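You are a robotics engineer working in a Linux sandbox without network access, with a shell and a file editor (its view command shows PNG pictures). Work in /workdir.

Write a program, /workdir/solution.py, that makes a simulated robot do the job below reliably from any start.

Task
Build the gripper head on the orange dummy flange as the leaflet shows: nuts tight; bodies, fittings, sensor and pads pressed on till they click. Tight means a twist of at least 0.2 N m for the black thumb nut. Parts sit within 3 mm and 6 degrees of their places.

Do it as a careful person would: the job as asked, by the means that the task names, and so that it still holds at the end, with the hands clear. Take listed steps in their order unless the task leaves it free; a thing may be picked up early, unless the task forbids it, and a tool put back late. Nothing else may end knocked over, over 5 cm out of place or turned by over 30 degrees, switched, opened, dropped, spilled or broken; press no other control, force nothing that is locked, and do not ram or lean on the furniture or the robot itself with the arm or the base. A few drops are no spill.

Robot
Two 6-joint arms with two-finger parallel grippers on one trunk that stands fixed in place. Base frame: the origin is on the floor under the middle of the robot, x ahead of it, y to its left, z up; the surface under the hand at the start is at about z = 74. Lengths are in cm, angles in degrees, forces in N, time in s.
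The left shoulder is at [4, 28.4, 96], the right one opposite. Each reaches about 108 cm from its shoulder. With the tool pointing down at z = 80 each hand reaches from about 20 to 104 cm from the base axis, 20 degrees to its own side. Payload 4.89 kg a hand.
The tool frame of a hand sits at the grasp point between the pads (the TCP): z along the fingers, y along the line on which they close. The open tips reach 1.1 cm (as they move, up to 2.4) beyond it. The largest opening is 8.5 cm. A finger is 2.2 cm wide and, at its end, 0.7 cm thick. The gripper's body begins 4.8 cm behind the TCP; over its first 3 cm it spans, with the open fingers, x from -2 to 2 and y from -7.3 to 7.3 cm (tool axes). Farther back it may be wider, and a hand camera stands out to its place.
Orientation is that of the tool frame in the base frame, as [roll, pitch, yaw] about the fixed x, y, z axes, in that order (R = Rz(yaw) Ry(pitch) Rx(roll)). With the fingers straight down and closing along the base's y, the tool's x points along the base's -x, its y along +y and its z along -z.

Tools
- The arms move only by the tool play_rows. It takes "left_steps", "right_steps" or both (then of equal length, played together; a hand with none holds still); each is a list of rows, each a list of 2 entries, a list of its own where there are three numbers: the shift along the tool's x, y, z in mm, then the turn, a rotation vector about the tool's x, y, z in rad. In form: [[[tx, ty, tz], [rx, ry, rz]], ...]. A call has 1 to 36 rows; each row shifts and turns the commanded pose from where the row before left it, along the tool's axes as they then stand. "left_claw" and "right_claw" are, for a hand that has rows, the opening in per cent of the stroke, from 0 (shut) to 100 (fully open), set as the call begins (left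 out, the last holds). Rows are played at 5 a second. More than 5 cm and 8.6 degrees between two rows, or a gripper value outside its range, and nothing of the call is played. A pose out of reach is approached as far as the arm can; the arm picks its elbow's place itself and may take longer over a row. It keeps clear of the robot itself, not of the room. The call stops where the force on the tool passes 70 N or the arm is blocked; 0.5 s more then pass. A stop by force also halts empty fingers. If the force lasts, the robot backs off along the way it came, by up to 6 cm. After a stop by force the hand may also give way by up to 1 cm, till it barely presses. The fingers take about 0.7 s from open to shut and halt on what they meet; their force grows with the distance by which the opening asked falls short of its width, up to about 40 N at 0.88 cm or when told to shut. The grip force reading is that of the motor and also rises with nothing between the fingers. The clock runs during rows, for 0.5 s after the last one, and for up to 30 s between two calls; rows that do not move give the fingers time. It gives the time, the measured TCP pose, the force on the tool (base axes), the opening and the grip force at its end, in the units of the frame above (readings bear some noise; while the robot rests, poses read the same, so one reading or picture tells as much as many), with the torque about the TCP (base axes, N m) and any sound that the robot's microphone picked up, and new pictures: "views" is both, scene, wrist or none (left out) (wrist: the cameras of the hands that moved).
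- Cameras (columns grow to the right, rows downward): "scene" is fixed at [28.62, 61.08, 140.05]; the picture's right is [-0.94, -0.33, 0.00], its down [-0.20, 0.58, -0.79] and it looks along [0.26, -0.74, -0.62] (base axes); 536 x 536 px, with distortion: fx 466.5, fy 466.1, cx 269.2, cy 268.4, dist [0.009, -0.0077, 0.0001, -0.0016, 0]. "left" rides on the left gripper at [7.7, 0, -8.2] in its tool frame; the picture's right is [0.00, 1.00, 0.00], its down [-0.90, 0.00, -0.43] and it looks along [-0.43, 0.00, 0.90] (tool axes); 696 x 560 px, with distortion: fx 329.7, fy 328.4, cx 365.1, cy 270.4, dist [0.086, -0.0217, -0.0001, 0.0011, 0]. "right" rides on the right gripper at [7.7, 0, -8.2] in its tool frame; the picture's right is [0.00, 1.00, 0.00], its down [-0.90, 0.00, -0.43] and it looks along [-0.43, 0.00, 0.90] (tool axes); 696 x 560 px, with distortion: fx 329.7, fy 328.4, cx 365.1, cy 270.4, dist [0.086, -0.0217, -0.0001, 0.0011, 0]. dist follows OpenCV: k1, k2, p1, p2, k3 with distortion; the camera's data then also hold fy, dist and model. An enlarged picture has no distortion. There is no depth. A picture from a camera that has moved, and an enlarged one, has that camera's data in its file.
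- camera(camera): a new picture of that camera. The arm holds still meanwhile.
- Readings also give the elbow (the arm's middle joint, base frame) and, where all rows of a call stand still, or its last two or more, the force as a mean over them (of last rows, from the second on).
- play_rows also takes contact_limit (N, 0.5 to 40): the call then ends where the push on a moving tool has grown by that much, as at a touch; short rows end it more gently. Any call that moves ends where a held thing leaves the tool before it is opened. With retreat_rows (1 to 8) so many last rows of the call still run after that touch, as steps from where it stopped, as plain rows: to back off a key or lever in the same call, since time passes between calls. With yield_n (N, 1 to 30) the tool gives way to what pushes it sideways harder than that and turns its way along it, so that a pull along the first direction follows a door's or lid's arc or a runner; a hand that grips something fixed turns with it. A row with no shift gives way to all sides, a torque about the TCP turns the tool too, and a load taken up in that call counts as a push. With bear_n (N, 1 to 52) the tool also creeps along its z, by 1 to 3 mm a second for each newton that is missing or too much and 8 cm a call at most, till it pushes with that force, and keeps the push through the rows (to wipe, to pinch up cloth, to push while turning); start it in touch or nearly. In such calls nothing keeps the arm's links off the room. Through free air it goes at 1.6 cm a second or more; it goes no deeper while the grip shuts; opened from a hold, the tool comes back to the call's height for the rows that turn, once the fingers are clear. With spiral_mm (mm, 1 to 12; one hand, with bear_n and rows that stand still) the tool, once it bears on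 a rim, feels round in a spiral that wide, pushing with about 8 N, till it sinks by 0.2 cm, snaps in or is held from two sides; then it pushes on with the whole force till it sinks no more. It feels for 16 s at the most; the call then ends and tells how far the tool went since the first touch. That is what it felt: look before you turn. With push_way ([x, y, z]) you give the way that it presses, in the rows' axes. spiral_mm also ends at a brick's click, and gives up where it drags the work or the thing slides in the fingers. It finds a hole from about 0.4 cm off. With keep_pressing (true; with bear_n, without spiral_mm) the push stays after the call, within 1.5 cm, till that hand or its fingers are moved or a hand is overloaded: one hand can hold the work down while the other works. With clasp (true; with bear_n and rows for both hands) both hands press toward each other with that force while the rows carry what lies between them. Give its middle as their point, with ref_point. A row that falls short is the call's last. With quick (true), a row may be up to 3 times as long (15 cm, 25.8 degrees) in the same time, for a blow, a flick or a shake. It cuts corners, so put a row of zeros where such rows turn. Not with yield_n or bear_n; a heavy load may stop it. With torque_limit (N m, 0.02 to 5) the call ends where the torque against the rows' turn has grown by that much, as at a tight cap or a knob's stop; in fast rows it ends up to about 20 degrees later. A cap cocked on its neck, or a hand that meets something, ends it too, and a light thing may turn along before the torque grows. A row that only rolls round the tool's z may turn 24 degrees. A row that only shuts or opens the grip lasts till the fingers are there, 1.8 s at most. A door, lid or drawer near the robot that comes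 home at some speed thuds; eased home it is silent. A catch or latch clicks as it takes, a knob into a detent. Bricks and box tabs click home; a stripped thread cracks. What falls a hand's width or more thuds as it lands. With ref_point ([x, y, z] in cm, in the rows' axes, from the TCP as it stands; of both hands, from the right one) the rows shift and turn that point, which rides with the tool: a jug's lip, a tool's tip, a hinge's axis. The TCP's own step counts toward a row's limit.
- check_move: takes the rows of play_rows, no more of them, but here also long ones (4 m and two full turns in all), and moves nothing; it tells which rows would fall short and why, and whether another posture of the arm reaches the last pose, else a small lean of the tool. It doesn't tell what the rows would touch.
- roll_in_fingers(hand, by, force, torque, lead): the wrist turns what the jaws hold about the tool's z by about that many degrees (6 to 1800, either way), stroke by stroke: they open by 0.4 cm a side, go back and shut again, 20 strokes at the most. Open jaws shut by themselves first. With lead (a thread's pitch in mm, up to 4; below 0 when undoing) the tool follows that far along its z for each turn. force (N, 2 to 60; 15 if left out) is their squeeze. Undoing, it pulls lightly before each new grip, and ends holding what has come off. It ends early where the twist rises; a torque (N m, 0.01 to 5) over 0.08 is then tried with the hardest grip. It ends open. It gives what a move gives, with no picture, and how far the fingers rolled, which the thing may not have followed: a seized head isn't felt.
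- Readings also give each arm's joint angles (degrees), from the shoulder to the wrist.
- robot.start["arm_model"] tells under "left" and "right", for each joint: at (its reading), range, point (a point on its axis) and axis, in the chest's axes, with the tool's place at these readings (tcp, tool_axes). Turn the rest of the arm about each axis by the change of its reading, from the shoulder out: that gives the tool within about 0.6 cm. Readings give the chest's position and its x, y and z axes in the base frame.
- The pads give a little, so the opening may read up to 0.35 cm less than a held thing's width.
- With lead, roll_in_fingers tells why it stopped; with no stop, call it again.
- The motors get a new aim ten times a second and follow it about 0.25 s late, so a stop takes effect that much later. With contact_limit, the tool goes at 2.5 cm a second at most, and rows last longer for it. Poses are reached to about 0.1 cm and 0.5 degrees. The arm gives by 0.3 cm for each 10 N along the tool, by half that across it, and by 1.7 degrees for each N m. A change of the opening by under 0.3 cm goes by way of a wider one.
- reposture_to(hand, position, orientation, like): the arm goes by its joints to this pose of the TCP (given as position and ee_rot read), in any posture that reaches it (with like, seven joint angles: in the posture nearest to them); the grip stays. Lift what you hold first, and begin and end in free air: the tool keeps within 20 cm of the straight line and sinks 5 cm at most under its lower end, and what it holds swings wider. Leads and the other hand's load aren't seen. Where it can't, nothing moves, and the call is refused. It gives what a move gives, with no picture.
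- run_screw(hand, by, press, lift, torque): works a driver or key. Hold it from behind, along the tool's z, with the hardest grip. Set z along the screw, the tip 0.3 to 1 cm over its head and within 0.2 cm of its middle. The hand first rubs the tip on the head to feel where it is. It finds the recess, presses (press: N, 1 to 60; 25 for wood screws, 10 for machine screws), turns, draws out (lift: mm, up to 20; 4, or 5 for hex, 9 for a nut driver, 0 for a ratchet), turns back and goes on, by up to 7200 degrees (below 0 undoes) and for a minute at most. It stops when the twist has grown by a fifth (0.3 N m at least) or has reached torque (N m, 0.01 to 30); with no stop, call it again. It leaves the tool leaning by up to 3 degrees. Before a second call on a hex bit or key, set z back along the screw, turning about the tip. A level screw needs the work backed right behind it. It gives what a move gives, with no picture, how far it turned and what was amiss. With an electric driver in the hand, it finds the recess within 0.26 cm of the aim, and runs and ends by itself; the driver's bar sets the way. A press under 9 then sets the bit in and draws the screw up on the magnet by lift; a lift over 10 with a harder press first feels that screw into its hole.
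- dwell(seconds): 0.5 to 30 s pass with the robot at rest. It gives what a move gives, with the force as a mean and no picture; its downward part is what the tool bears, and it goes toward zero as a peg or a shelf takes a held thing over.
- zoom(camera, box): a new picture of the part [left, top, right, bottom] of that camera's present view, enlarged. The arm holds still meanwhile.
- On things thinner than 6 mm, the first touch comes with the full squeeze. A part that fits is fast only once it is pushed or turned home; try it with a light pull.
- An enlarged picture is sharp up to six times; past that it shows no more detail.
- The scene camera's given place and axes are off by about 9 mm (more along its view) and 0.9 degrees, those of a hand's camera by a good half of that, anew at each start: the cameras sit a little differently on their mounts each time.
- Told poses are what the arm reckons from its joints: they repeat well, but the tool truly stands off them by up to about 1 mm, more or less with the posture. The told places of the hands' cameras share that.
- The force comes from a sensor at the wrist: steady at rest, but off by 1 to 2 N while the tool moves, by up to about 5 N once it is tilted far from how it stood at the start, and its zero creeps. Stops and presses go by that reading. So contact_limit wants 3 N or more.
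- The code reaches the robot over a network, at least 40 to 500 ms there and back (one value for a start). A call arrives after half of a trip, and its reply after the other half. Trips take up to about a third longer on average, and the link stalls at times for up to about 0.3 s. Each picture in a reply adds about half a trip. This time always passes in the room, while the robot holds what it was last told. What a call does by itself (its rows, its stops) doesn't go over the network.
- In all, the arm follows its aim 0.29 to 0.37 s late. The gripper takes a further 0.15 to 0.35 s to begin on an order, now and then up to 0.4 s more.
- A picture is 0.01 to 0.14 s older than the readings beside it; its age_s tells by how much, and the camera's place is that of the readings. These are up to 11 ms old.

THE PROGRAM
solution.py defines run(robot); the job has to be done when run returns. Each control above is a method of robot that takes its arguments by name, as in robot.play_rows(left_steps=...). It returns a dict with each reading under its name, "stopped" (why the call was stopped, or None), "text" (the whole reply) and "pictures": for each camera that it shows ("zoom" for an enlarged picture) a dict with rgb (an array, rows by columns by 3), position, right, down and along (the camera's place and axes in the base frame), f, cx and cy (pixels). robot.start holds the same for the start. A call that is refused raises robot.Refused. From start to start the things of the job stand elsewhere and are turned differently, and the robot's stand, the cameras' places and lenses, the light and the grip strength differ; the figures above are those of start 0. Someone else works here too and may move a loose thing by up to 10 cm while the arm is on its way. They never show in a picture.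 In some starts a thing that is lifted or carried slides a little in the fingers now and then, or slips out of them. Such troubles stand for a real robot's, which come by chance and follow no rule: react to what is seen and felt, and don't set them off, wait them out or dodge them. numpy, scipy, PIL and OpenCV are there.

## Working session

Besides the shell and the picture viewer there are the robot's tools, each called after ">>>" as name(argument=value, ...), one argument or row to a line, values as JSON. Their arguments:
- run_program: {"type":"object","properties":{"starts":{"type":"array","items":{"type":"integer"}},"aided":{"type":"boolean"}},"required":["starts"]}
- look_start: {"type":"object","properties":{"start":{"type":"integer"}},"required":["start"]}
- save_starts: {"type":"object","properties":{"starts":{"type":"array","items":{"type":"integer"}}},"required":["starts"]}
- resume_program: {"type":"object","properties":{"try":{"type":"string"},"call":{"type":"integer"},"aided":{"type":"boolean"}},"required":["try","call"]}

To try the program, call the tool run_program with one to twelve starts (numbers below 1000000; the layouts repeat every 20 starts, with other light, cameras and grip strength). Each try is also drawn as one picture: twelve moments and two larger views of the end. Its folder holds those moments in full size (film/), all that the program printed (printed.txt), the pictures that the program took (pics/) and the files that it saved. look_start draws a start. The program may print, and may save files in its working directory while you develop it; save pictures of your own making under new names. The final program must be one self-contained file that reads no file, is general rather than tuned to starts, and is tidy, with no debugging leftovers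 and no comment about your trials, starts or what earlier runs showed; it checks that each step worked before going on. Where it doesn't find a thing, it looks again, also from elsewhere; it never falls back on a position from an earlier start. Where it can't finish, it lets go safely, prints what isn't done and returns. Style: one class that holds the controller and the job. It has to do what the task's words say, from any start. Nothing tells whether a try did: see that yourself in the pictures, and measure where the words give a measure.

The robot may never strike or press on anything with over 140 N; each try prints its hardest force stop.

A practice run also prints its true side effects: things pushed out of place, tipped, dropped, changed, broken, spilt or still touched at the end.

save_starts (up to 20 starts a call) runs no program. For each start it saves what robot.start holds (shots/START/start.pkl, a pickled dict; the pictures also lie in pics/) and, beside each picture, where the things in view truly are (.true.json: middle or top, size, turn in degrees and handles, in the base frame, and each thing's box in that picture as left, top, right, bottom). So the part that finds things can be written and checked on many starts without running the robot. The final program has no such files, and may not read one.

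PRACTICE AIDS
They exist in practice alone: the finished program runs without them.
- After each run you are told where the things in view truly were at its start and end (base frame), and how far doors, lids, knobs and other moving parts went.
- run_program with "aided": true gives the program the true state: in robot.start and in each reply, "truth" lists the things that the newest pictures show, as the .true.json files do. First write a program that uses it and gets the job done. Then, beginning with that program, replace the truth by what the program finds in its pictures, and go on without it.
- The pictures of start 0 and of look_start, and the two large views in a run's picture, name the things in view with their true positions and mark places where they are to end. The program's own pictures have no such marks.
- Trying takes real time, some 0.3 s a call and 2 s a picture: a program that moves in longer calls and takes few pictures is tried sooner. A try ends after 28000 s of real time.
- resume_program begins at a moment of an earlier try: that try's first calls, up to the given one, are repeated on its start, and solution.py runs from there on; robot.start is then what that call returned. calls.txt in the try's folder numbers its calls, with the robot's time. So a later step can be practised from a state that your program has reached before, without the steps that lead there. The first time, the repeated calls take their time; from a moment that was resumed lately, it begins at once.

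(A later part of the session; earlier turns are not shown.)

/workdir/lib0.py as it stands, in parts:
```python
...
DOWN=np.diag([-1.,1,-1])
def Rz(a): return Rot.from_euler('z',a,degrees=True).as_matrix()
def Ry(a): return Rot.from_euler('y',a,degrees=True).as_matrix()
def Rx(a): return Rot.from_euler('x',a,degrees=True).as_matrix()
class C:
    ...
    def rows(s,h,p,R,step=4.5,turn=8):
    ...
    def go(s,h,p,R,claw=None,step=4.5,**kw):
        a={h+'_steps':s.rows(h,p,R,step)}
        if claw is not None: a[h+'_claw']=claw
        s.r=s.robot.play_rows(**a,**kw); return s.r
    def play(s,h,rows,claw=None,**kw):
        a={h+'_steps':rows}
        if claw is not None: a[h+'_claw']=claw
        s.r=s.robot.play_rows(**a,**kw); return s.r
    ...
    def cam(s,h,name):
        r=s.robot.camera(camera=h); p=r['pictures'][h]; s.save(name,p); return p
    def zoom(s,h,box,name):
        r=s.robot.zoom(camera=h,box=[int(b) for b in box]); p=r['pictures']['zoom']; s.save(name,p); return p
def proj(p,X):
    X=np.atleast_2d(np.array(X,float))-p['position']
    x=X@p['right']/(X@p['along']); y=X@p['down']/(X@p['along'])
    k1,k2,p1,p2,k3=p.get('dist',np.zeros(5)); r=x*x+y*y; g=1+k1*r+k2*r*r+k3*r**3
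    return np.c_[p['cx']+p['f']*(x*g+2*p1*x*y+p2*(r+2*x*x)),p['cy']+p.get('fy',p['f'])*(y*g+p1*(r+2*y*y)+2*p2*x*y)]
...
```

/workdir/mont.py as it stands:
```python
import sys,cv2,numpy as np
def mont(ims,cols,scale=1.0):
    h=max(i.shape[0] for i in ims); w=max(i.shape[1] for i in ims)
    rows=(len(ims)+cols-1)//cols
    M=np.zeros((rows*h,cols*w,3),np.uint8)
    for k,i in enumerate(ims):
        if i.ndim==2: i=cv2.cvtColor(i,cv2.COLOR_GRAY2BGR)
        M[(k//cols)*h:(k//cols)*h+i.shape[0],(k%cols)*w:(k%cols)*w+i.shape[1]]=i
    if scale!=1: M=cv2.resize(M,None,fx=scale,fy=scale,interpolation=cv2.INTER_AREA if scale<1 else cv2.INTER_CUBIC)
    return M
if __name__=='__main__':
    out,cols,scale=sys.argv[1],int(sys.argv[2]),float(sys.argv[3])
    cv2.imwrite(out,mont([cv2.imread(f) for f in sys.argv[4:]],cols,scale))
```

```bash
cd /workdir; ls -R runs/003_start1 | head -80; head -c 300 runs/003_start1/printed.txt; cat runs/003_start1/calls.txt | cut -c1-200
```

```text
runs/003_start1:
calls.txt
film
film.png
leaf.pkl
leaf.png
leaf0.pkl
leaf0.png
leaf1.pkl
leaf1.png
leaf2.pkl
leaf2.png
leaf3.pkl
leaf3.png
leaf4.pkl
leaf4.png
leaf5.pkl
leaf5.png
leaf6.pkl
leaf6.png
leaf7.pkl
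leaf7.png
leaf8.pkl
leaf8.png
pics
printed.txt
sc.pkl
sc.png
solution.py

runs/003_start1/film:
00_0s.png
01_0s.png
02_0s.png
03_5s.png
04_5s.png
05_5s.png
06_5s.png
07_5s.png
08_5s.png
09_10s.png
10_10s.png
11_10s.png

runs/003_start1/pics:
000_left.json
000_left.png
000_right.json
000_right.png
000_scene.json
000_scene.png
003_right.json
003_right.png
004_zoom.json
004_zoom.png
005_zoom.json
005_zoom.png
007_zoom.json
007_zoom.png
008_zoom.json
008_zoom.png
009_zoom.json
009_zoom.png
010_zoom.json
010_zoom.png
011_zoom.json
011_zoom.png
012_zoom.json
012_zoom.png
013_zoom.json
013_zoom.png
014_zoom.json
014_zoom.png
/workdir/runs/003_start1
[{'name': 'brown adapter plate', 'centre': [69.6, 15.7, 74.6], 'size': [8.4, 4.8, 0.8], 'yaw': -89.0, 'tilt': 0, 'foot_top_z': [74.2, 75.0]}, {'name': 'gripper beam', 'centre': [56.1, -12.1, 75.3], 'size': [30.0, 3.6, 2.3], 'yaw': -91.0, 'tilt': 0, 'foot_top_z': [74.2, 76.5]1 2.0 s play_rows
2 4.2 s play_rows
3 4.5 s camera
4 5.0 s zoom
5 5.4 s zoom
6 5.9 s zoom
7 6.3 s zoom
8 6.8 s zoom
9 7.3 s zoom
10 7.8 s zoom
11 8.2 s zoom
12 8.8 s zoom
13 9.2 s zoom
```

```bash
cd /workdir; python3 - <<'E'
import cv2
from mont import mont
d='runs/003_start1/'
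cv2.imwrite('v/a.png',cv2.imread(d+'leaf.png')[::-1,::-1])
cv2.imwrite('v/b.png',mont([cv2.imread(d+f'leaf{k}.png') for k in range(9)],3,0.9)[::-1,::-1])
E
```

```text
(no output)
```

View /workdir/v/b.png

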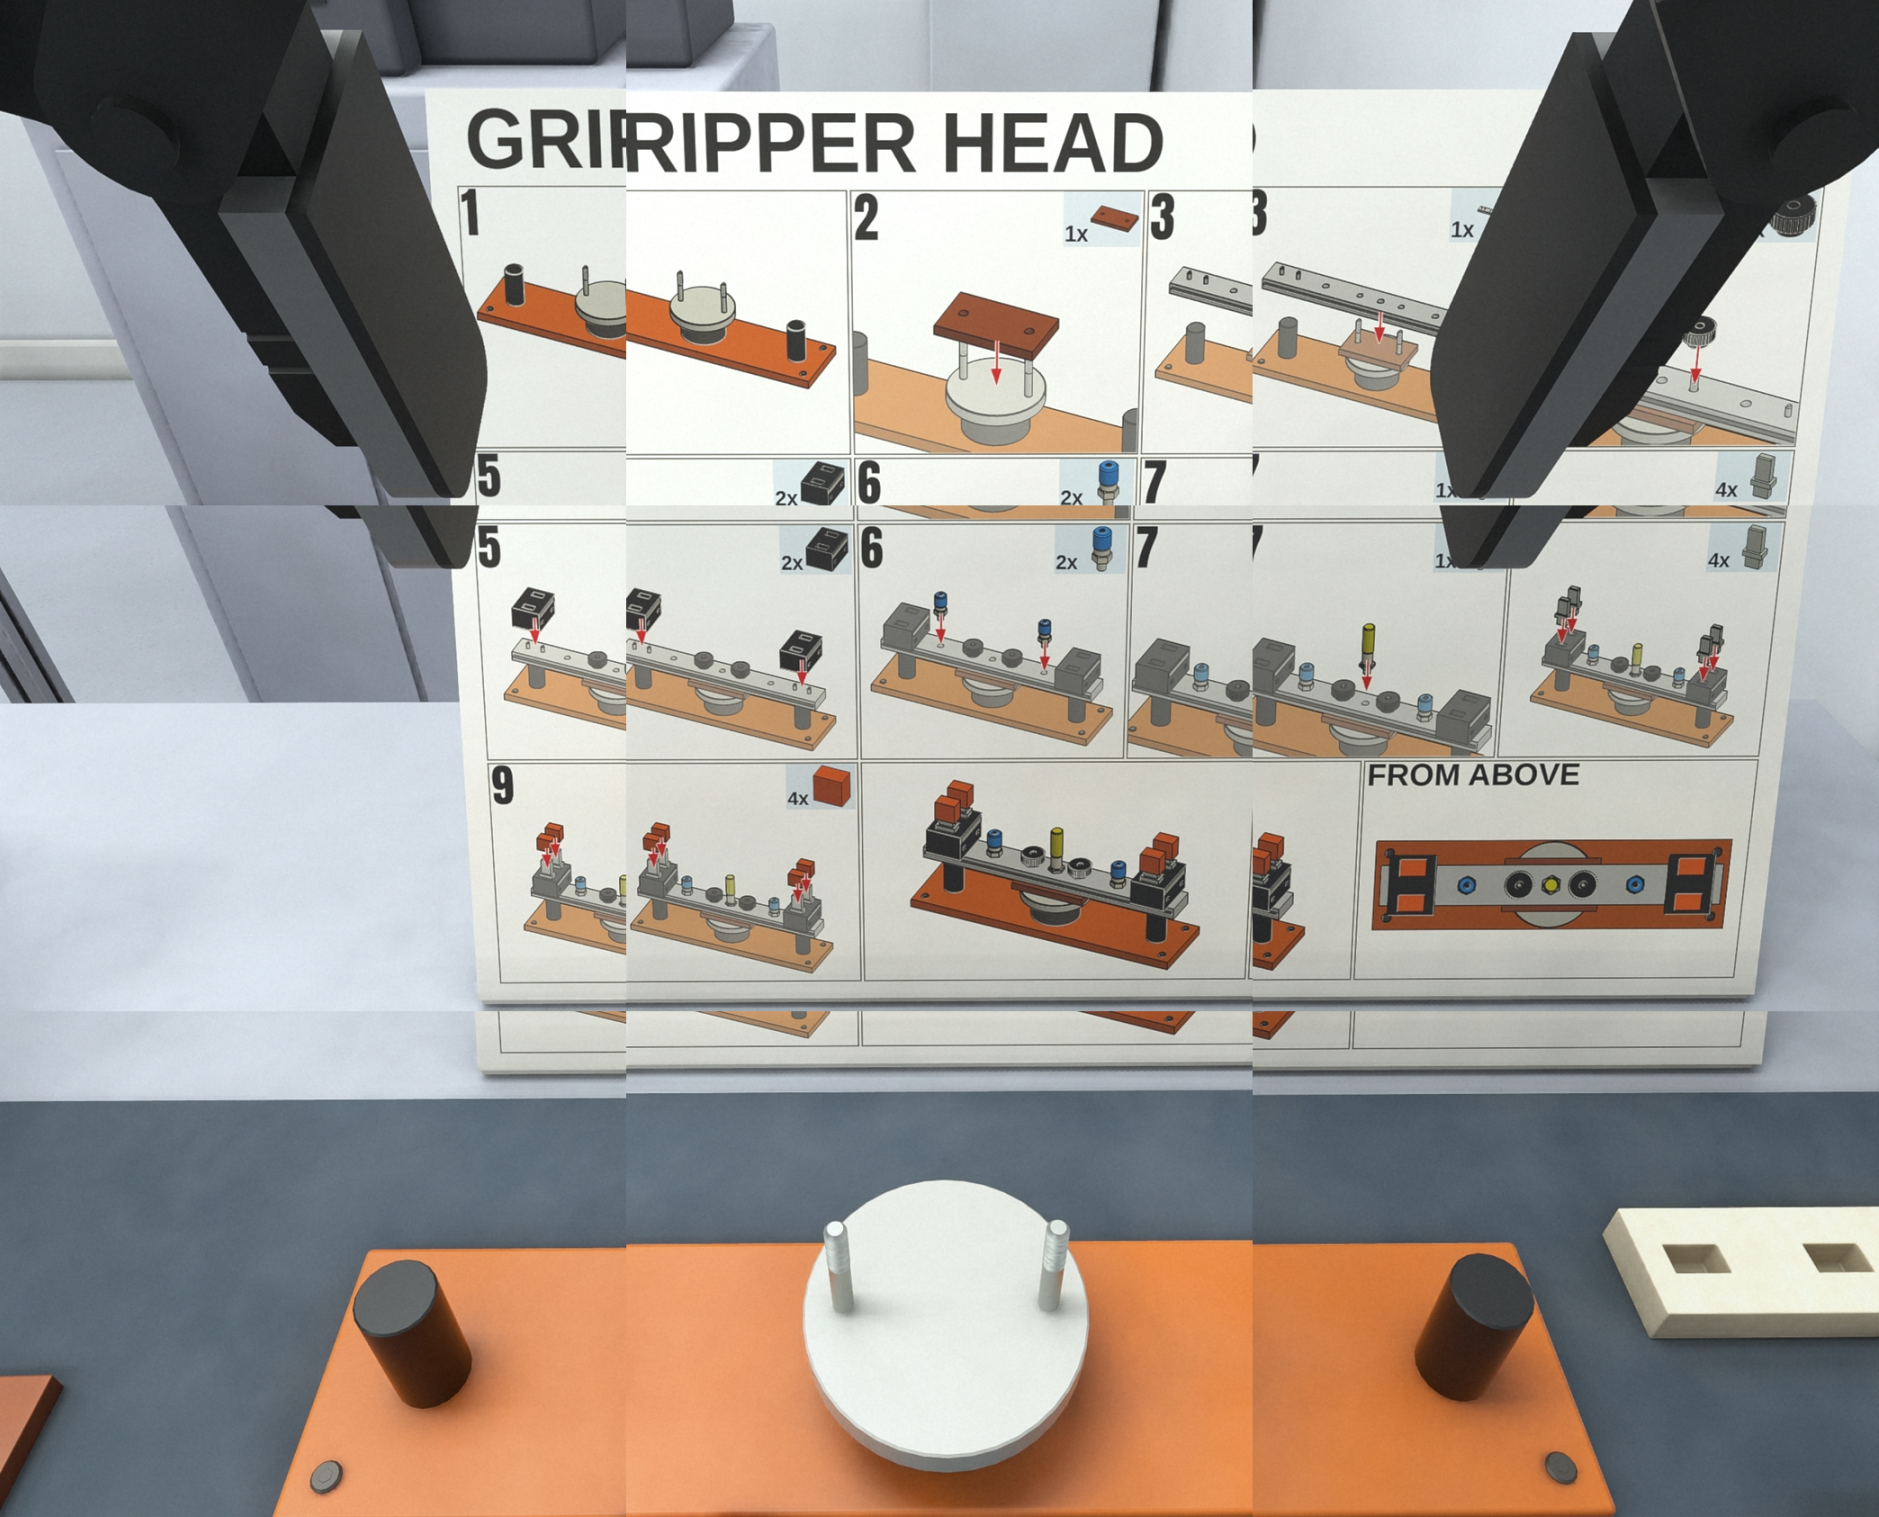

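```bash
cd /workdir; cat lib0.py > solution.py; cat >> solution.py <<'E'
def run(robot):
    c=C(robot)
    def z(h,p,X,rad,name):
        u=proj(p,X)[0]; d=(np.array(X)-p['position'])@p['along']; w=max(58,p['f']*rad/d)
        try: c.zoom(h,[max(0,u[0]-w),max(0,u[1]-w*.8),min(696,u[0]+w),min(560,u[1]+w*.8)],name)
        except robot.Refused as e: print(name,e)
    c.go('left',[50,40,112],DOWN)
    T=[('jaw',[53.6,-40.5,76.5],4),('fit',[51.8,-46.6,76.1],4),('pad',[63.4,-29.4,75.3],3),('sens',[61.5,-23,77],5),('body',[48.9,-6.7,75.7],5),('beamend',[56,-24,75.3],5),('nut',[61.9,9.4,74.9],3),('stud',[71,-13,80],6)]
    for name,X,rad in T:
        X=np.array(X)
        for k,(off,R) in enumerate([([6,0,0],DOWN),([-9,0,0],DOWN)]):
            q=X+off; q[2]=87
            if name=='stud' and k==0: q=X+[3,0,0]; q[2]=90
            c.go('right',q,R); c.play('right',[Z,Z])
            p=c.cam('right',f'{name}{k}_full'); z('right',p,X,rad,f'{name}{k}')
E
```

```text
(no output)
```

>>> run_program(
  starts=[1],
  aided=true,
)

```text
start 1: the program ran to its end; ended at 71 s after 65 calls; force stops 0; side effects: none; picture: runs/004_start1/film.png
truly, at the start (base frame, cm): brown adapter plate middle [69.6, 15.7, 74.6], turned -89.0 degrees; gripper beam middle [56.1, -12.1, 75.3], turned -91.0 degrees; steel jaw middle [53.6, -40.5, 76.5], turned 26.0 degrees; steel jaw middle [62.7, -48.9, 76.5], turned -45.0 degrees; steel jaw middle [52.3, -30.8, 76.5], turned -124.0 degrees; steel jaw middle [61.9, -17.7, 76.5], turned 77.0 degrees; black thumb nut middle [61.9, 9.4, 74.9], turned 151.0 degrees; black gripper body middle [51.8, 13.0, 75.7], turned 164.0 degrees; blue air fitting middle [51.8, -46.6, 76.1], turned 34.0 degrees; orange finger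 pad middle [64.6, -1.7, 75.3], turned 100.0 degrees; orange finger pad middle [66.6, -6.5, 75.3], turned -110.0 degrees; black thumb nut middle [58.5, 20.6, 74.9], turned -117.0 degrees; black gripper body middle [48.9, -6.7, 75.7], turned -158.0 degrees; blue air fitting middle [52.9, -54.5, 75.9], turned -53.0 degrees; orange finger pad middle [63.4, -29.4, 75.3], turned 63.0 degrees; orange finger pad middle [46.3, -37.7, 75.2], turned 1.0 degrees
truly, at the end (base frame, cm): brown adapter plate middle [69.6, 15.7, 74.6], turned -89.0 degrees; gripper beam middle [56.1, -12.1, 75.3], turned -91.0 degrees; steel jaw middle [53.6, -40.5, 76.5], turned 26.0 degrees; steel jaw middle [62.7, -48.9, 76.5], turned -45.0 degrees; steel jaw middle [52.3, -30.8, 76.5], turned -124.0 degrees; steel jaw middle [61.9, -17.7, 76.5], turned 77.0 degrees; black thumb nut middle [61.9, 9.4, 74.9], turned 151.0 degrees; black gripper body middle [51.8, 13.0, 75.7], turned 164.0 degrees; blue air fitting middle [51.8, -46.6, 76.1], turned 34.0 degrees; orange finger pad middle [64.6, -1.7, 75.3], turned 100.0 degrees; orange finger pad middle [66.6, -6.5, 75.3], turned -110.0 degrees; black thumb nut middle [58.5, 20.6, 74.9], turned -117.0 degrees; black gripper body middle [48.9, -6.7, 75.7], turned -158.0 degrees; blue air fitting middle [52.9, -54.5, 75.9], turned -53.0 degrees; orange finger pad middle [63.4, -29.4, 75.3], turned 63.0 degrees; orange finger pad middle [46.3, -37.7, 75.2], turned 1.0 degrees
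```

```bash
cd /workdir; d=runs/004_start1; python3 mont.py v/a.png 4 0.7 $d/{jaw,fit,pad,sens,body,beamend,nut,stud}{0,1}.png;  python3 mont.py v/b.png 2 1 $d/{jaw,body}{0,1}_full.png
```

```text
(no output)
```

View /workdir/v/a.png

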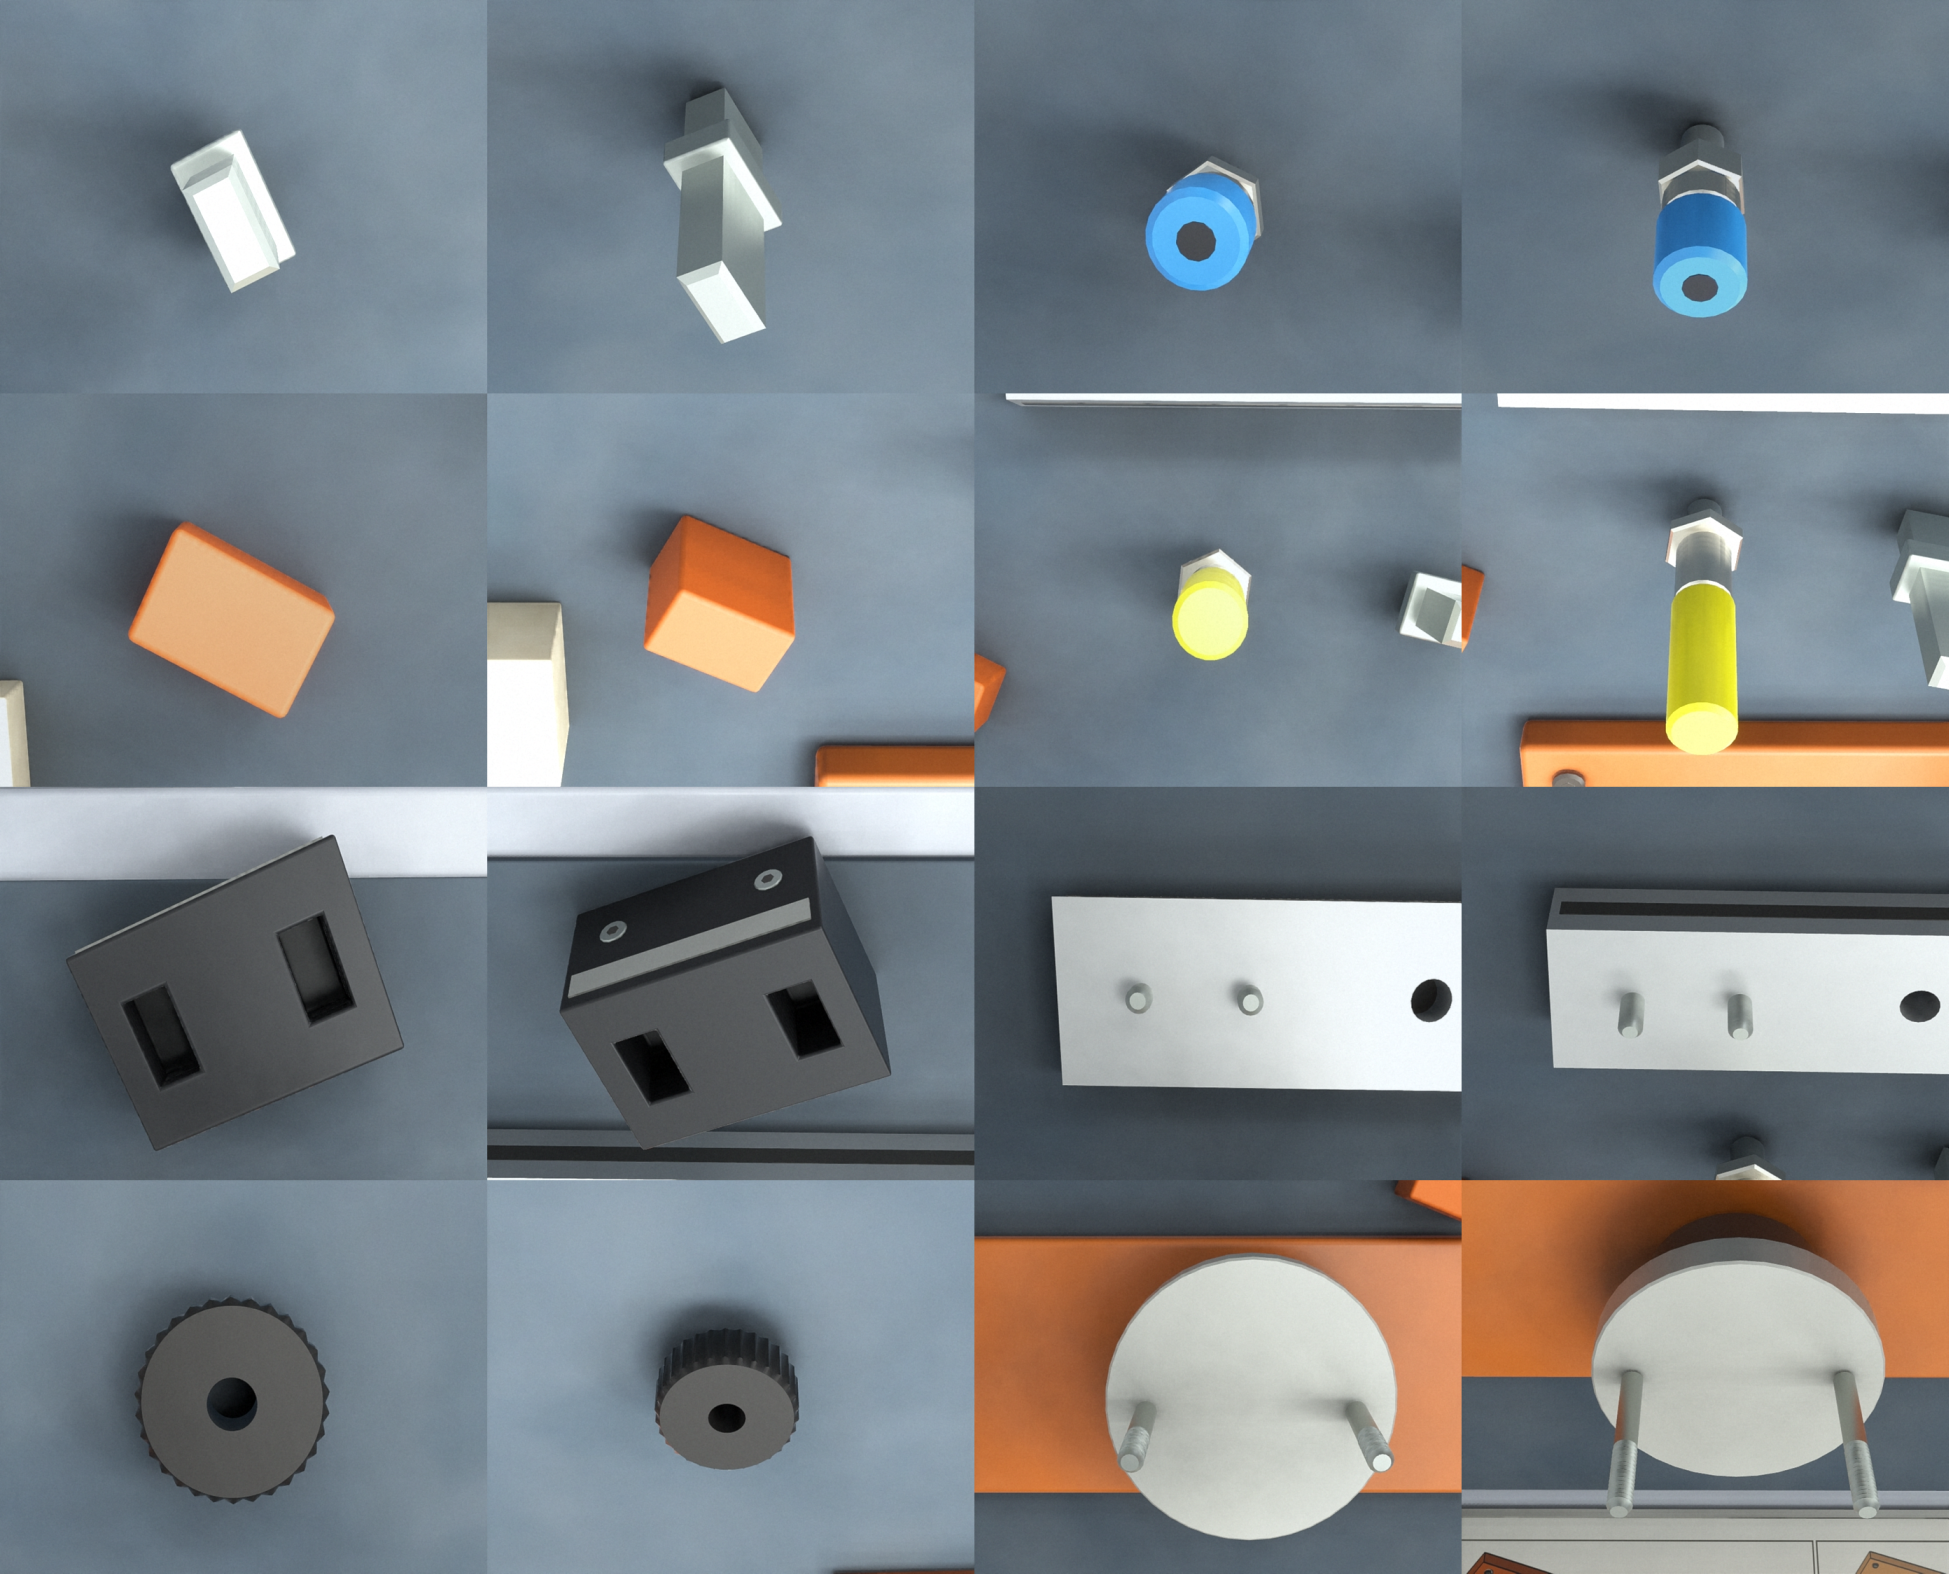

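View /workdir/v/b.png

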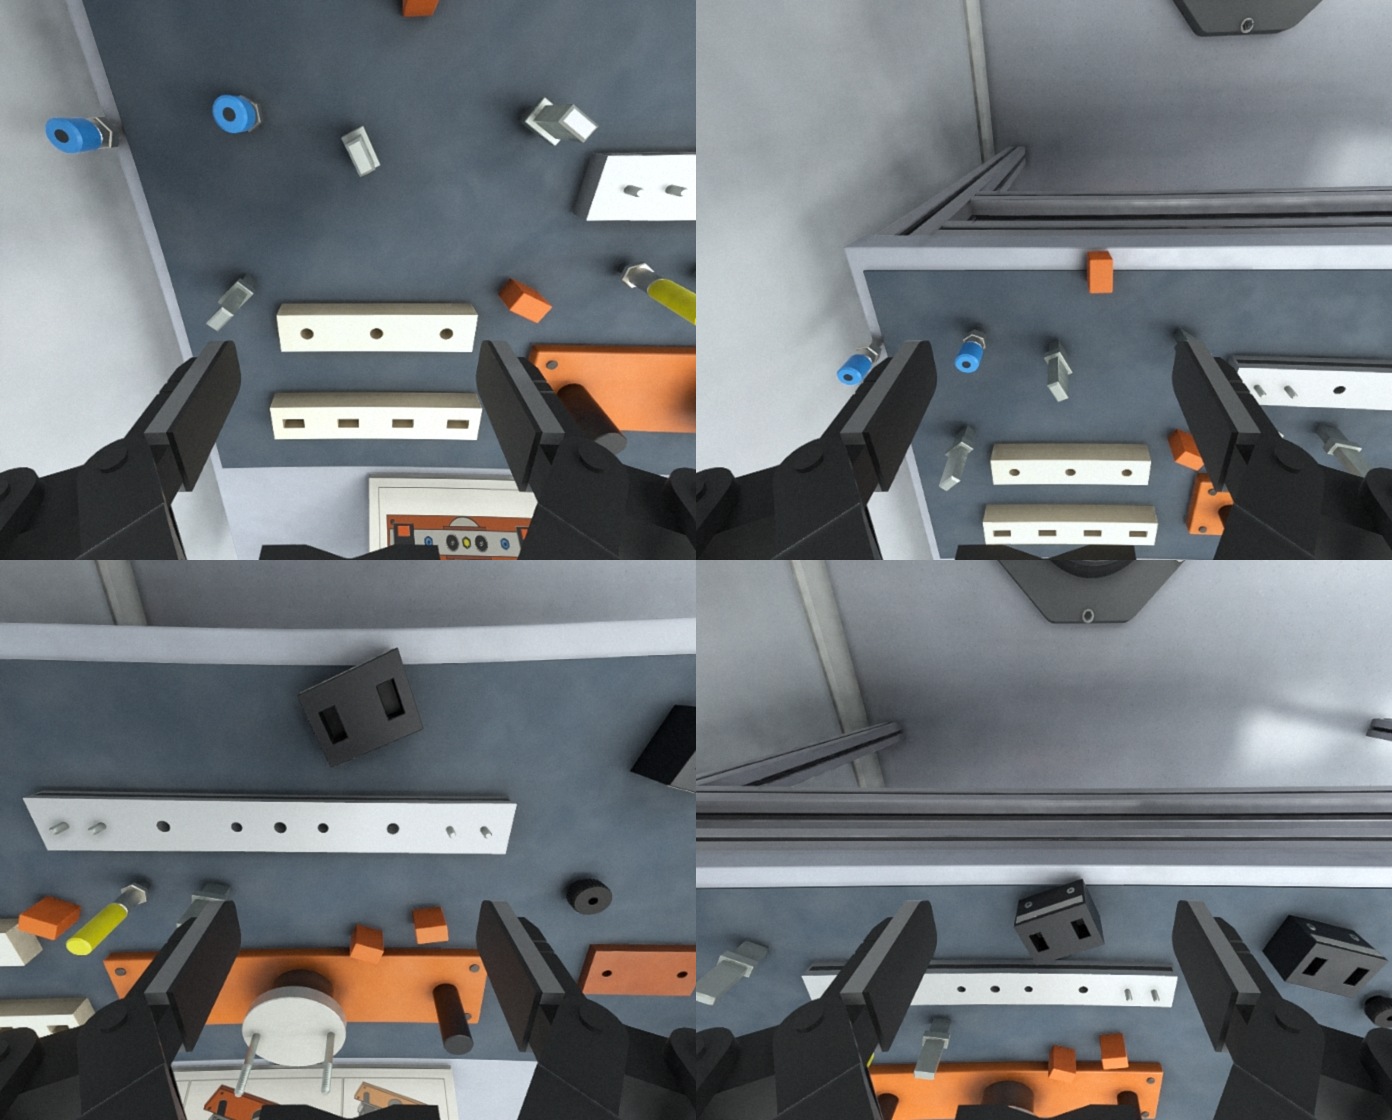

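```bash
cd /workdir; cat > ortho0.py <<'E'
import pickle,json,numpy as np,cv2
from lib0 import proj
from mont import mont
ims=[];S=4
xs=np.arange(100,28,-1/S); ys=np.arange(55,-70,-1/S)
G=np.stack([*np.meshgrid(xs,ys,indexing='ij'),np.full((len(xs),len(ys)),74.2)],-1).reshape(-1,3)
for s in range(20):
    d=pickle.load(open(f'shots/{s}/start.pkl','rb'))
    out=np.zeros((len(xs),len(ys),3),np.uint8); best=np.full(out.shape[:2],1e9)
    for c in ('scene','left','right'):
        p=d['pictures'][c]; u=proj(p,G).astype(np.float32).reshape(len(xs),len(ys),2)
        im=cv2.remap(p['rgb'][...,::-1].copy(),u[...,0],u[...,1],1)
        h,w=p['rgb'].shape[:2]; v=G-p['position']; cs=(v@p['along']/np.linalg.norm(v,axis=1)).reshape(best.shape)
        ok=(u[...,0]>0)&(u[...,0]<w-1)&(u[...,1]>0)&(u[...,1]<h-1)&(cs>.55)
        if c!='scene': ok&=(u[...,1]<335)|((u[...,0]>255)&(u[...,0]<475)&(u[...,1]<540))
        dist=np.linalg.norm(v[:,:2],axis=1).reshape(best.shape)+(500 if c=='scene' else 0)
        m=ok&(dist<best); out[m]=im[m]; best[m]=dist[m]
    T=json.load(open(f'shots/{s}/pics/000_scene.true.json'))['things']
    for t in T:
        x,y,_=t['centre']; cv2.circle(out,(int((55-y)*S),int((100-x)*S)),2,(255,0,255),-1)
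    cv2.putText(out,str(s),(5,20),0,.7,(0,255,0),2); ims.append(out)
    P=np.array([t['centre'] for t in T])
    print(s,d['left_position'],d['right_position'],P.min(0),P.max(0),sorted(set(t['foot_top_z'][0] for t in T)),d['pictures']['right']['f'],d['pictures']['right']['cx'],d['pictures']['right']['cy'])
cv2.imwrite('v/a.png',mont(ims,4))
E
python3 ortho0.py
```

```text
0 [62.13, 20.02, 111.39] [65.54, -42.54, 108.02] [ 39.7 -49.3  74.6] [84.5 19.2 76.5] [74.0, 74.2] 329.7 365.1 270.4
1 [53.44, 16.93, 109.52] [59.79, -33.07, 104.25] [ 46.3 -54.5  74.6] [69.6 20.6 76.5] [74.0, 74.2] 329.7 365.1 270.4
2 [55.97, 2.55, 109.48] [42.64, -36.24, 107.98] [ 26.3 -50.7  74.4] [68.2 12.1 76.5] [74.0, 74.2] 329.7 365.1 270.4
3 [53.89, 15.44, 111.27] [65.21, -33.74, 106.59] [ 42.3 -52.8  74.4] [88.5 32.8 76.5] [74.0, 74.2] 329.7 365.1 270.4
4 [55.75, -5.88, 109.12] [57.9, -52.26, 109.66] [ 45.7 -60.6  74.6] [76.   9.8 76.5] [74.2] 329.7 365.1 270.4
5 [54.1, 14.91, 105.65] [49.91, -25.57, 111.99] [ 49.7 -53.1  74.6] [78.6 15.6 76.5] [74.2] 329.7 365.1 270.4
6 [55.63, 6.47, 107.4] [51.93, -41.01, 110.99] [ 39.9 -44.9  74.6] [77.4 20.3 76.5] [74.0, 74.2] 329.7 365.1 270.4
7 [64.23, 7.71, 101.85] [53.1, -32.33, 102.78] [ 49.5 -56.   74.6] [80.6 15.7 76.5] [74.2] 329.7 365.1 270.4
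8 [56.04, 1.38, 102.71] [52.5, -38.02, 111.85] [ 46.5 -59.8  74.6] [84.4 16.2 76.5] [73.9, 74.0, 74.2] 329.7 365.1 270.4
9 [59.02, 9.93, 101.78] [53.93, -29.15, 106.27] [ 48.5 -51.5  74.6] [91.8 26.6 76.5] [74.0, 74.2] 329.7 365.1 270.4
10 [53.69, 16.21, 107.64] [64.32, -41.71, 104.95] [ 54.1 -49.   74.6] [86.1 19.6 76.5] [74.2] 329.7 365.1 270.4
11 [60.91, 20.97, 102.48] [67.3, -37.77, 106.82] [ 66.2 -51.1  74.6] [95.5 22.5 76.5] [74.2] 329.7 365.1 270.4
12 [47.22, -4.51, 110.78] [56.94, -56.05, 111.6] [ 32.6 -60.6  74.6] [67.2  3.4 76.5] [74.2] 329.7 365.1 270.4
13 [64.0, 28.35, 103.93] [51.97, -20.97, 111.61] [ 45.7 -50.7  74.6] [72.9 27.1 76.5] [73.8, 74.0, 74.2] 329.7 365.1 270.4
14 [55.92, 3.85, 103.91] [47.74, -44.27, 101.91] [ 25.  -46.3  74.6] [54.  23.6 76.5] [74.2] 329.7 365.1 270.4
15 [55.68, 6.57, 102.97] [56.39, -35.55, 108.87] [ 35.9 -48.5  74.6] [72.4 15.7 76.5] [73.9, 74.2] 329.7 365.1 270.4
16 [55.38, 8.59, 104.71] [50.42, -38.12, 105.79] [ 63.4 -52.2  74.6] [94.5 21.5 76.5] [74.2] 329.7 365.1 270.4
17 [55.4, 8.51, 102.6] [47.69, -37.75, 111.38] [ 43.5 -56.1  74.6] [74.1 14.  76.5] [74.2] 329.7 365.1 270.4
18 [55.96, 2.68, 104.53] [55.46, -49.3, 104.77] [ 55.  -54.5  74.6] [91.2 23.4 76.5] [74.0, 74.2] 329.7 365.1 270.4
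19 [56.04, 1.42, 108.91] [59.55, -45.49, 104.17] [ 41.5 -51.9  74.6] [79.2 15.5 76.5] [74.0, 74.2] 329.7 365.1 270.4
```

View /workdir/v/a.png

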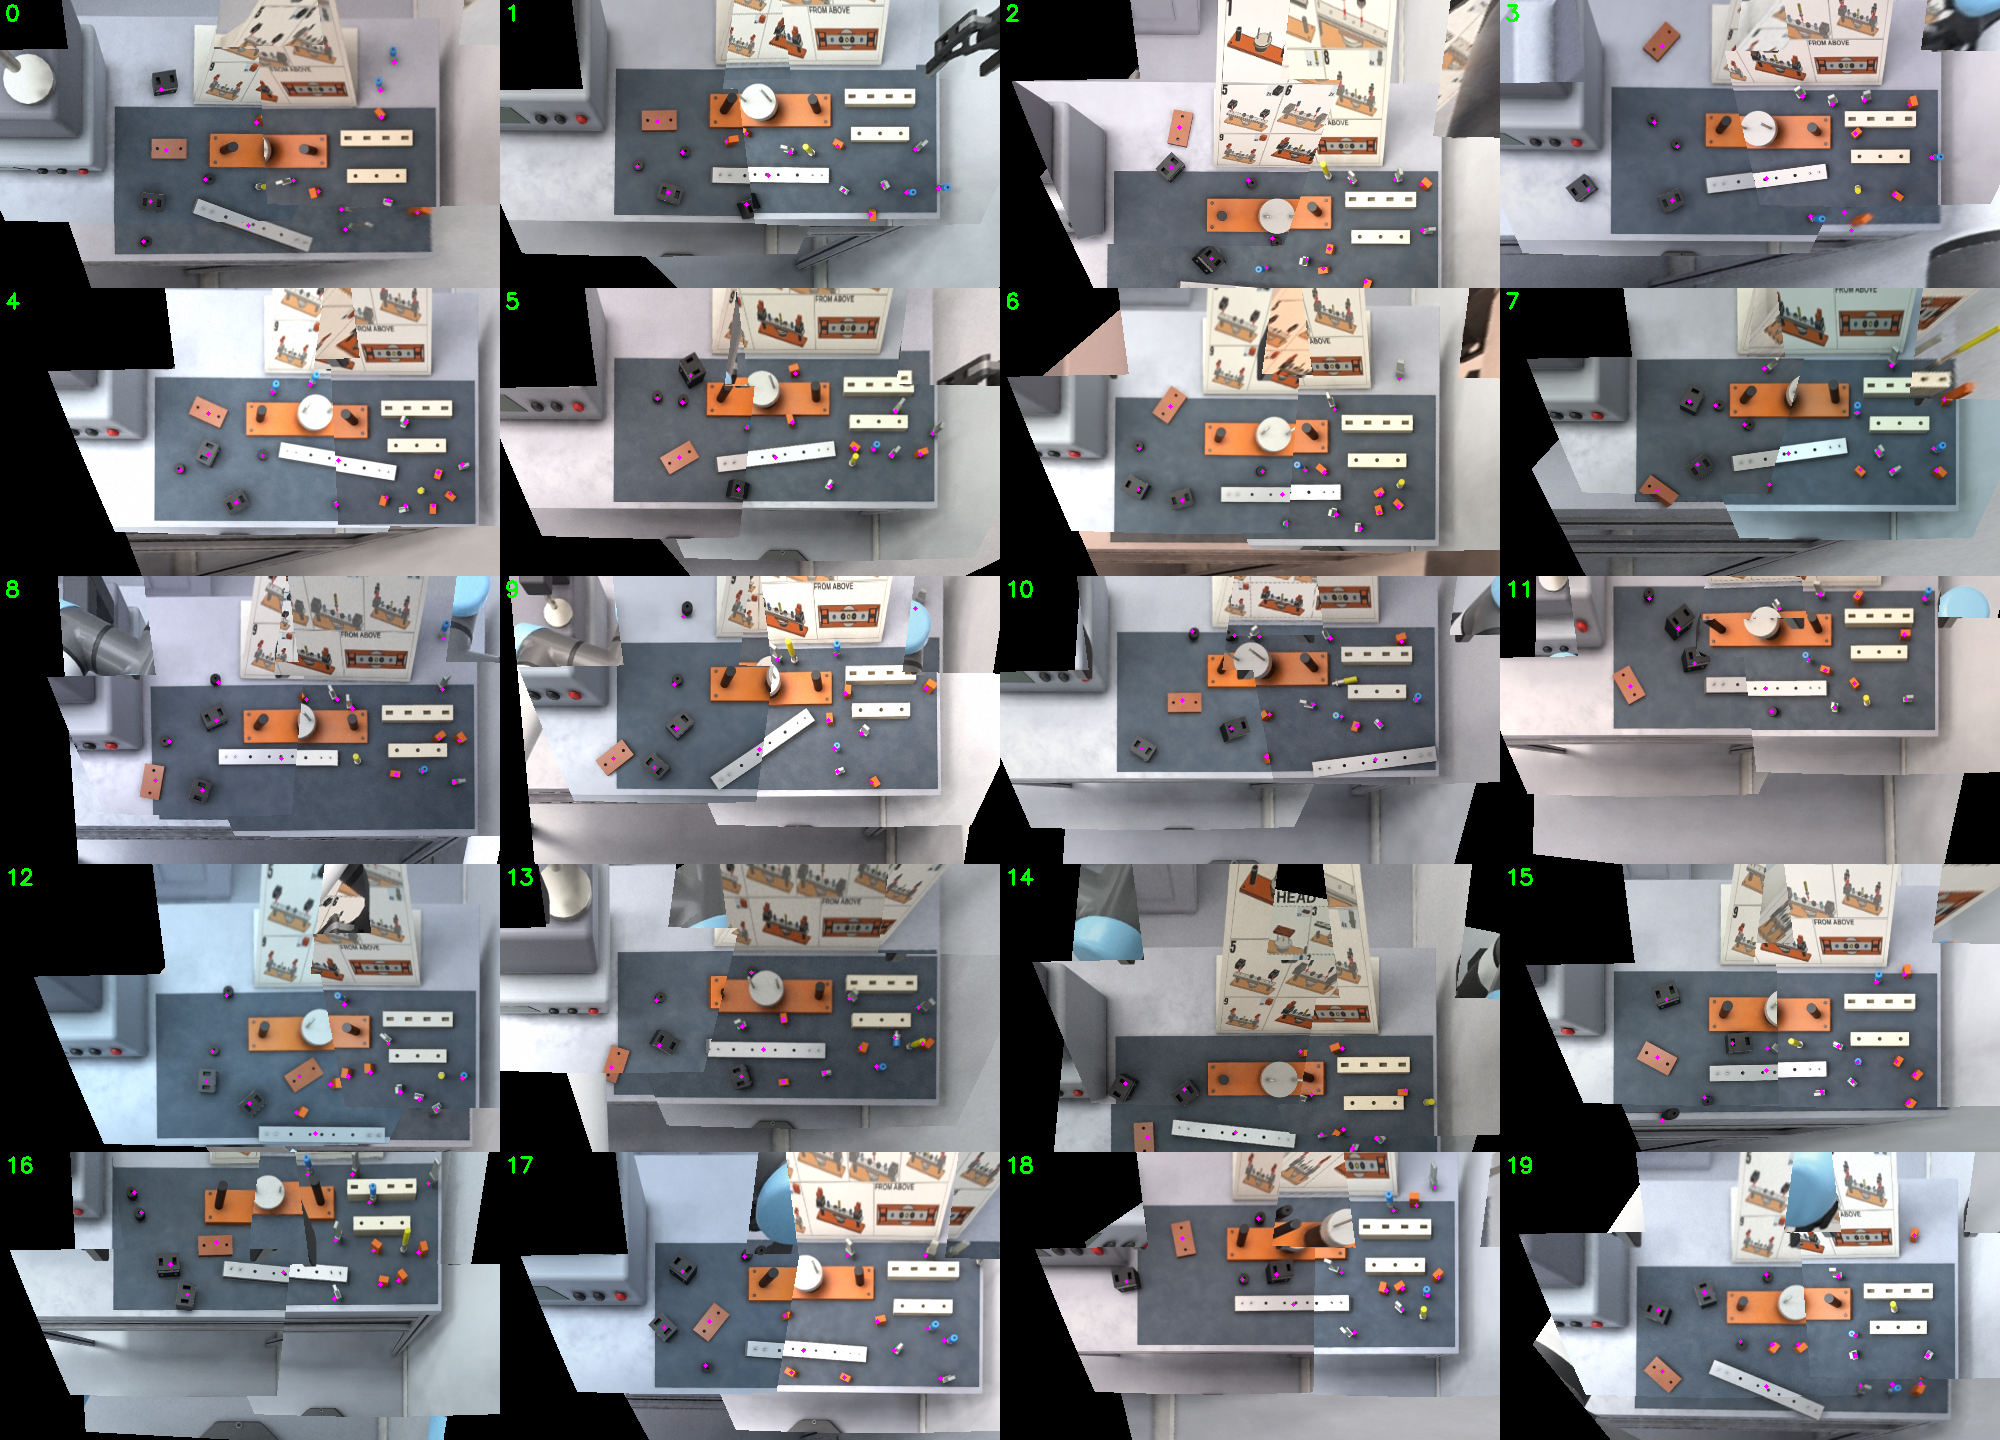

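```bash
cd /workdir; cat lib0.py > solution.py; cat >> solution.py <<'E'
def run(robot):
    c=C(robot)
    def z(h,p,X,rad,name):
        u=proj(p,X)[0]; d=(np.array(X)-p['position'])@p['along']; w=max(58,p['f']*rad/d)
        try: c.zoom(h,[max(0,u[0]-w),max(0,u[1]-w*.8),min(696,u[0]+w),min(560,u[1]+w*.8)],name)
        except robot.Refused as e: print(name,e)
    def view(h,X,yaw,tilt,dist,name,zs,roll=0):
        R=Rz(yaw)@Ry(-tilt)@Rx(roll)@DOWN
        q=np.array(X)-R@(np.array([7.7,0,-8.2])+dist*np.array([-.35,0,.937]))
        t=time.time()
        c.play(h,c.rows(h,q,R)+[Z,Z]); t1=time.time()
        p=c.cam(h,name); t2=time.time()
        print(name,q.round(2),c.r[h+'_position'],c.r[h+'_ee_rot'],c.r['stopped'],c.r['time_s'],round(t1-t,2),round(t2-t1,2))
        pickle.dump({k:v for k,v in c.r.items() if k!='pictures'},open(name+'_r.pk','wb'))
        for n,Y,rad in zs: z(h,p,Y,rad,name+'_'+n)
    view('left',[62,30,78],0,10,45,'L0',[])
    view('left',[72,36,88],30,35,45,'L1',[])
    view('left',[74,36,88],60,40,42,'L2',[])
    view('left',[64,14,75],0,0,22,'L3',[('plate',[69.6,15.7,74.6],6),('nut',[61.9,9.4,74.9],3)])
    view('left',[64,14,75],-30,25,24,'L4',[('plate',[69.6,15.7,74.6],6),('nut',[61.9,9.4,74.9],3)])
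    view('left',[64,14,75],-20,50,26,'L5',[('plate',[69.6,15.7,74.6],6),('nut',[61.9,9.4,74.9],3),('body',[51.8,13,75.7],5)])
    c.go('left',[45,15,105],DOWN)
    c.go('left',[35,45,110],DOWN)
    F=[71.5,-12.5,77]
    for k,(yaw,tilt,dist) in enumerate([(0,0,30),(70,0,30),(0,30,28),(-70,0,30),(0,-15,35)]):
        view('right',F,yaw,tilt,dist,f'F{k}',[('stud',[71.5,-12.5,80],6)])
    view('right',[85,-20,85],0,15,45,'leafA',[])
    view('right',[85,-20,85],50,20,45,'leafB',[])
    P=[('jaw',[53.6,-40.5,76.5],4),('fit',[51.8,-46.6,76.1],4),('pad',[63.4,-29.4,75.3],3),('sens',[61.5,-23,77],5)]
    for k,(yaw,tilt,dist) in enumerate([(40,10,28),(0,45,28),(-30,35,28)]):
        view('right',[58,-35,76],yaw,tilt,dist,f'P{k}',P)
    c.go('right',[55,-10,100],DOWN)
    sc=robot.start['pictures']['scene']
    for k,(yaw,claw) in enumerate([(0,100),(-60,100),(-60,20)]):
        c.play('right',c.rows('right',[55,-10,100],Rz(yaw)@DOWN)+[Z]*4,claw)
        u=proj(sc,[55,-10,106])[0]
        c.zoom('scene',[max(0,u[0]-100),max(0,u[1]-100),u[0]+100,u[1]+100],f'grip{k}')
E
```

```text
(no output)
```

>>> run_program(
  starts=[1],
  aided=true,
)

```text
start 1: the program ran to its end; ended at 77 s after 65 calls; force stops 0; side effects: none; picture: runs/005_start1/film.png
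truly, at the start (base frame, cm): brown adapter plate middle [69.6, 15.7, 74.6], turned -89.0 degrees; gripper beam middle [56.1, -12.1, 75.3], turned -91.0 degrees; steel jaw middle [53.6, -40.5, 76.5], turned 26.0 degrees; steel jaw middle [62.7, -48.9, 76.5], turned -45.0 degrees; steel jaw middle [52.3, -30.8, 76.5], turned -124.0 degrees; steel jaw middle [61.9, -17.7, 76.5], turned 77.0 degrees; black thumb nut middle [61.9, 9.4, 74.9], turned 151.0 degrees; black gripper body middle [51.8, 13.0, 75.7], turned 164.0 degrees; blue air fitting middle [51.8, -46.6, 76.1], turned 34.0 degrees; orange finger pad middle [64.6, -1.7, 75.3], turned 100.0 degrees; orange finger pad middle [66.6, -6.5, 75.3], turned -110.0 degrees; black thumb nut middle [58.5, 20.6, 74.9], turned -117.0 degrees; black gripper body middle [48.9, -6.7, 75.7], turned -158.0 degrees; blue air fitting middle [52.9, -54.5, 75.9], turned -53.0 degrees; orange finger pad middle [63.4, -29.4, 75.3], turned 63.0 degrees; orange finger pad middle [46.3, -37.7, 75.2], turned 1.0 degrees
truly, at the end (base frame, cm): brown adapter plate middle [69.6, 15.7, 74.6], turned -89.0 degrees; gripper beam middle [56.1, -12.1, 75.3], turned -91.0 degrees; steel jaw middle [53.6, -40.5, 76.5], turned 26.0 degrees; steel jaw middle [62.7, -48.9, 76.5], turned -45.0 degrees; steel jaw middle [52.3, -30.8, 76.5], turned -124.0 degrees; steel jaw middle [61.9, -17.7, 76.5], turned 77.0 degrees; black thumb nut middle [61.9, 9.4, 74.9], turned 151.0 degrees; black gripper body middle [51.8, 13.0, 75.7], turned 164.0 degrees; blue air fitting middle [51.8, -46.6, 76.1], turned 34.0 degrees; orange finger pad middle [64.6, -1.7, 75.3], turned 100.0 degrees; orange finger pad middle [66.6, -6.5, 75.3], turned -110.0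 degrees; black thumb nut middle [58.5, 20.6, 74.9], turned -117.0 degrees; black gripper body middle [48.9, -6.7, 75.7], turned -158.0 degrees; blue air fitting middle [52.9, -54.5, 75.9], turned -53.0 degrees; orange finger pad middle [63.4, -29.4, 75.3], turned 63.0 degrees; orange finger pad middle [46.3, -37.7, 75.2], turned 1.0 degrees
L0 [ 48.17  30.   110.05] [48.18, 30.01, 110.04] [-180.0, 9.8, 179.9] None 2.1 0.83 1.42
L1 [ 49.42  22.96 111.21] [49.39, 22.96, 111.19] [-179.7, 35.3, -149.8] None 4.9 1.01 1.36
L2 [ 61.31  14.01 107.37] [61.27, 14.06, 107.32] [179.6, 39.8, -120.3] None 7.5 1.02 1.78
L3 [64.   14.   87.41] [64.11, 14.04, 87.47] [-180.0, 0.1, -179.9] None 11.2 1.41 1.31
L4 [58.22 17.34 87.65] [58.23, 17.28, 87.63] [179.9, 24.9, 149.9] None 14.9 1.17 1.12
L5 [51.52 18.54 84.32] [51.58, 18.56, 84.27] [-179.8, 50.3, 160.1] None 18.5 1.3 1.12
F0 [ 68.7  -12.5   96.91] [68.66, -12.54, 96.94] [-180.0, 0.0, -180.0] None 27.8 1.08 1.4
F1 [ 70.54 -15.13  96.91] [70.57, -15.13, 96.97] [179.9, 0.1, -110.1] None 31.9 1.72 1.08
F2 [ 60.66 -12.5   91.57] [60.66, -12.48, 91.55] [-179.8, 29.9, -179.8] None 36.3 1.65 1.46
F3 [70.54 -9.87 96.91] [70.5, -9.89, 96.9] [179.8, 0.1, 109.9] None 40.6 1.6 1.11
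F4 [ 73.47 -12.5  101.93] [73.5, -12.59, 101.92] [179.7, -14.9, 179.8] None 44.7 1.56 1.08
leafA [ 68.43 -20.   115.72] [68.47, -20.01, 115.82] [-179.9, 14.7, -179.7] None 47.8 1.26 1.33
leafB [ 72.67 -34.69 114.16] [72.74, -34.63, 114.15] [-179.9, 20.2, -129.9] None 51.0 1.47 1.39
P0 [ 54.02 -38.34  93.4 ] [53.9, -38.43, 93.44] [180.0, 10.0, -139.8] None 54.2 1.37 1.39
P1 [ 43.76 -35.    87.27] [46.04, -35.74, 88.71] [-176.8, 37.2, -169.3] None 58.8 1.02 1.1
P2 [ 47.55 -28.97  89.57] [47.62, -28.96, 89.54] [180.0, 34.7, 150.0] None 63.5 1.19 1.1
```

```bash
cd /workdir; d=runs/005_start1; python3 mont.py v/a.png 3 0.95 $d/{L0,L1,L2,leafA,leafB,F1}.png $d/grip{0,1,2}.png;  python3 mont.py v/b.png 4 0.7 $d/P{1,2}_{jaw,fit,pad,sens}.png $d/L5_{plate,nut,body}.png $d/F2_stud.png
```

```text
(no output)
```

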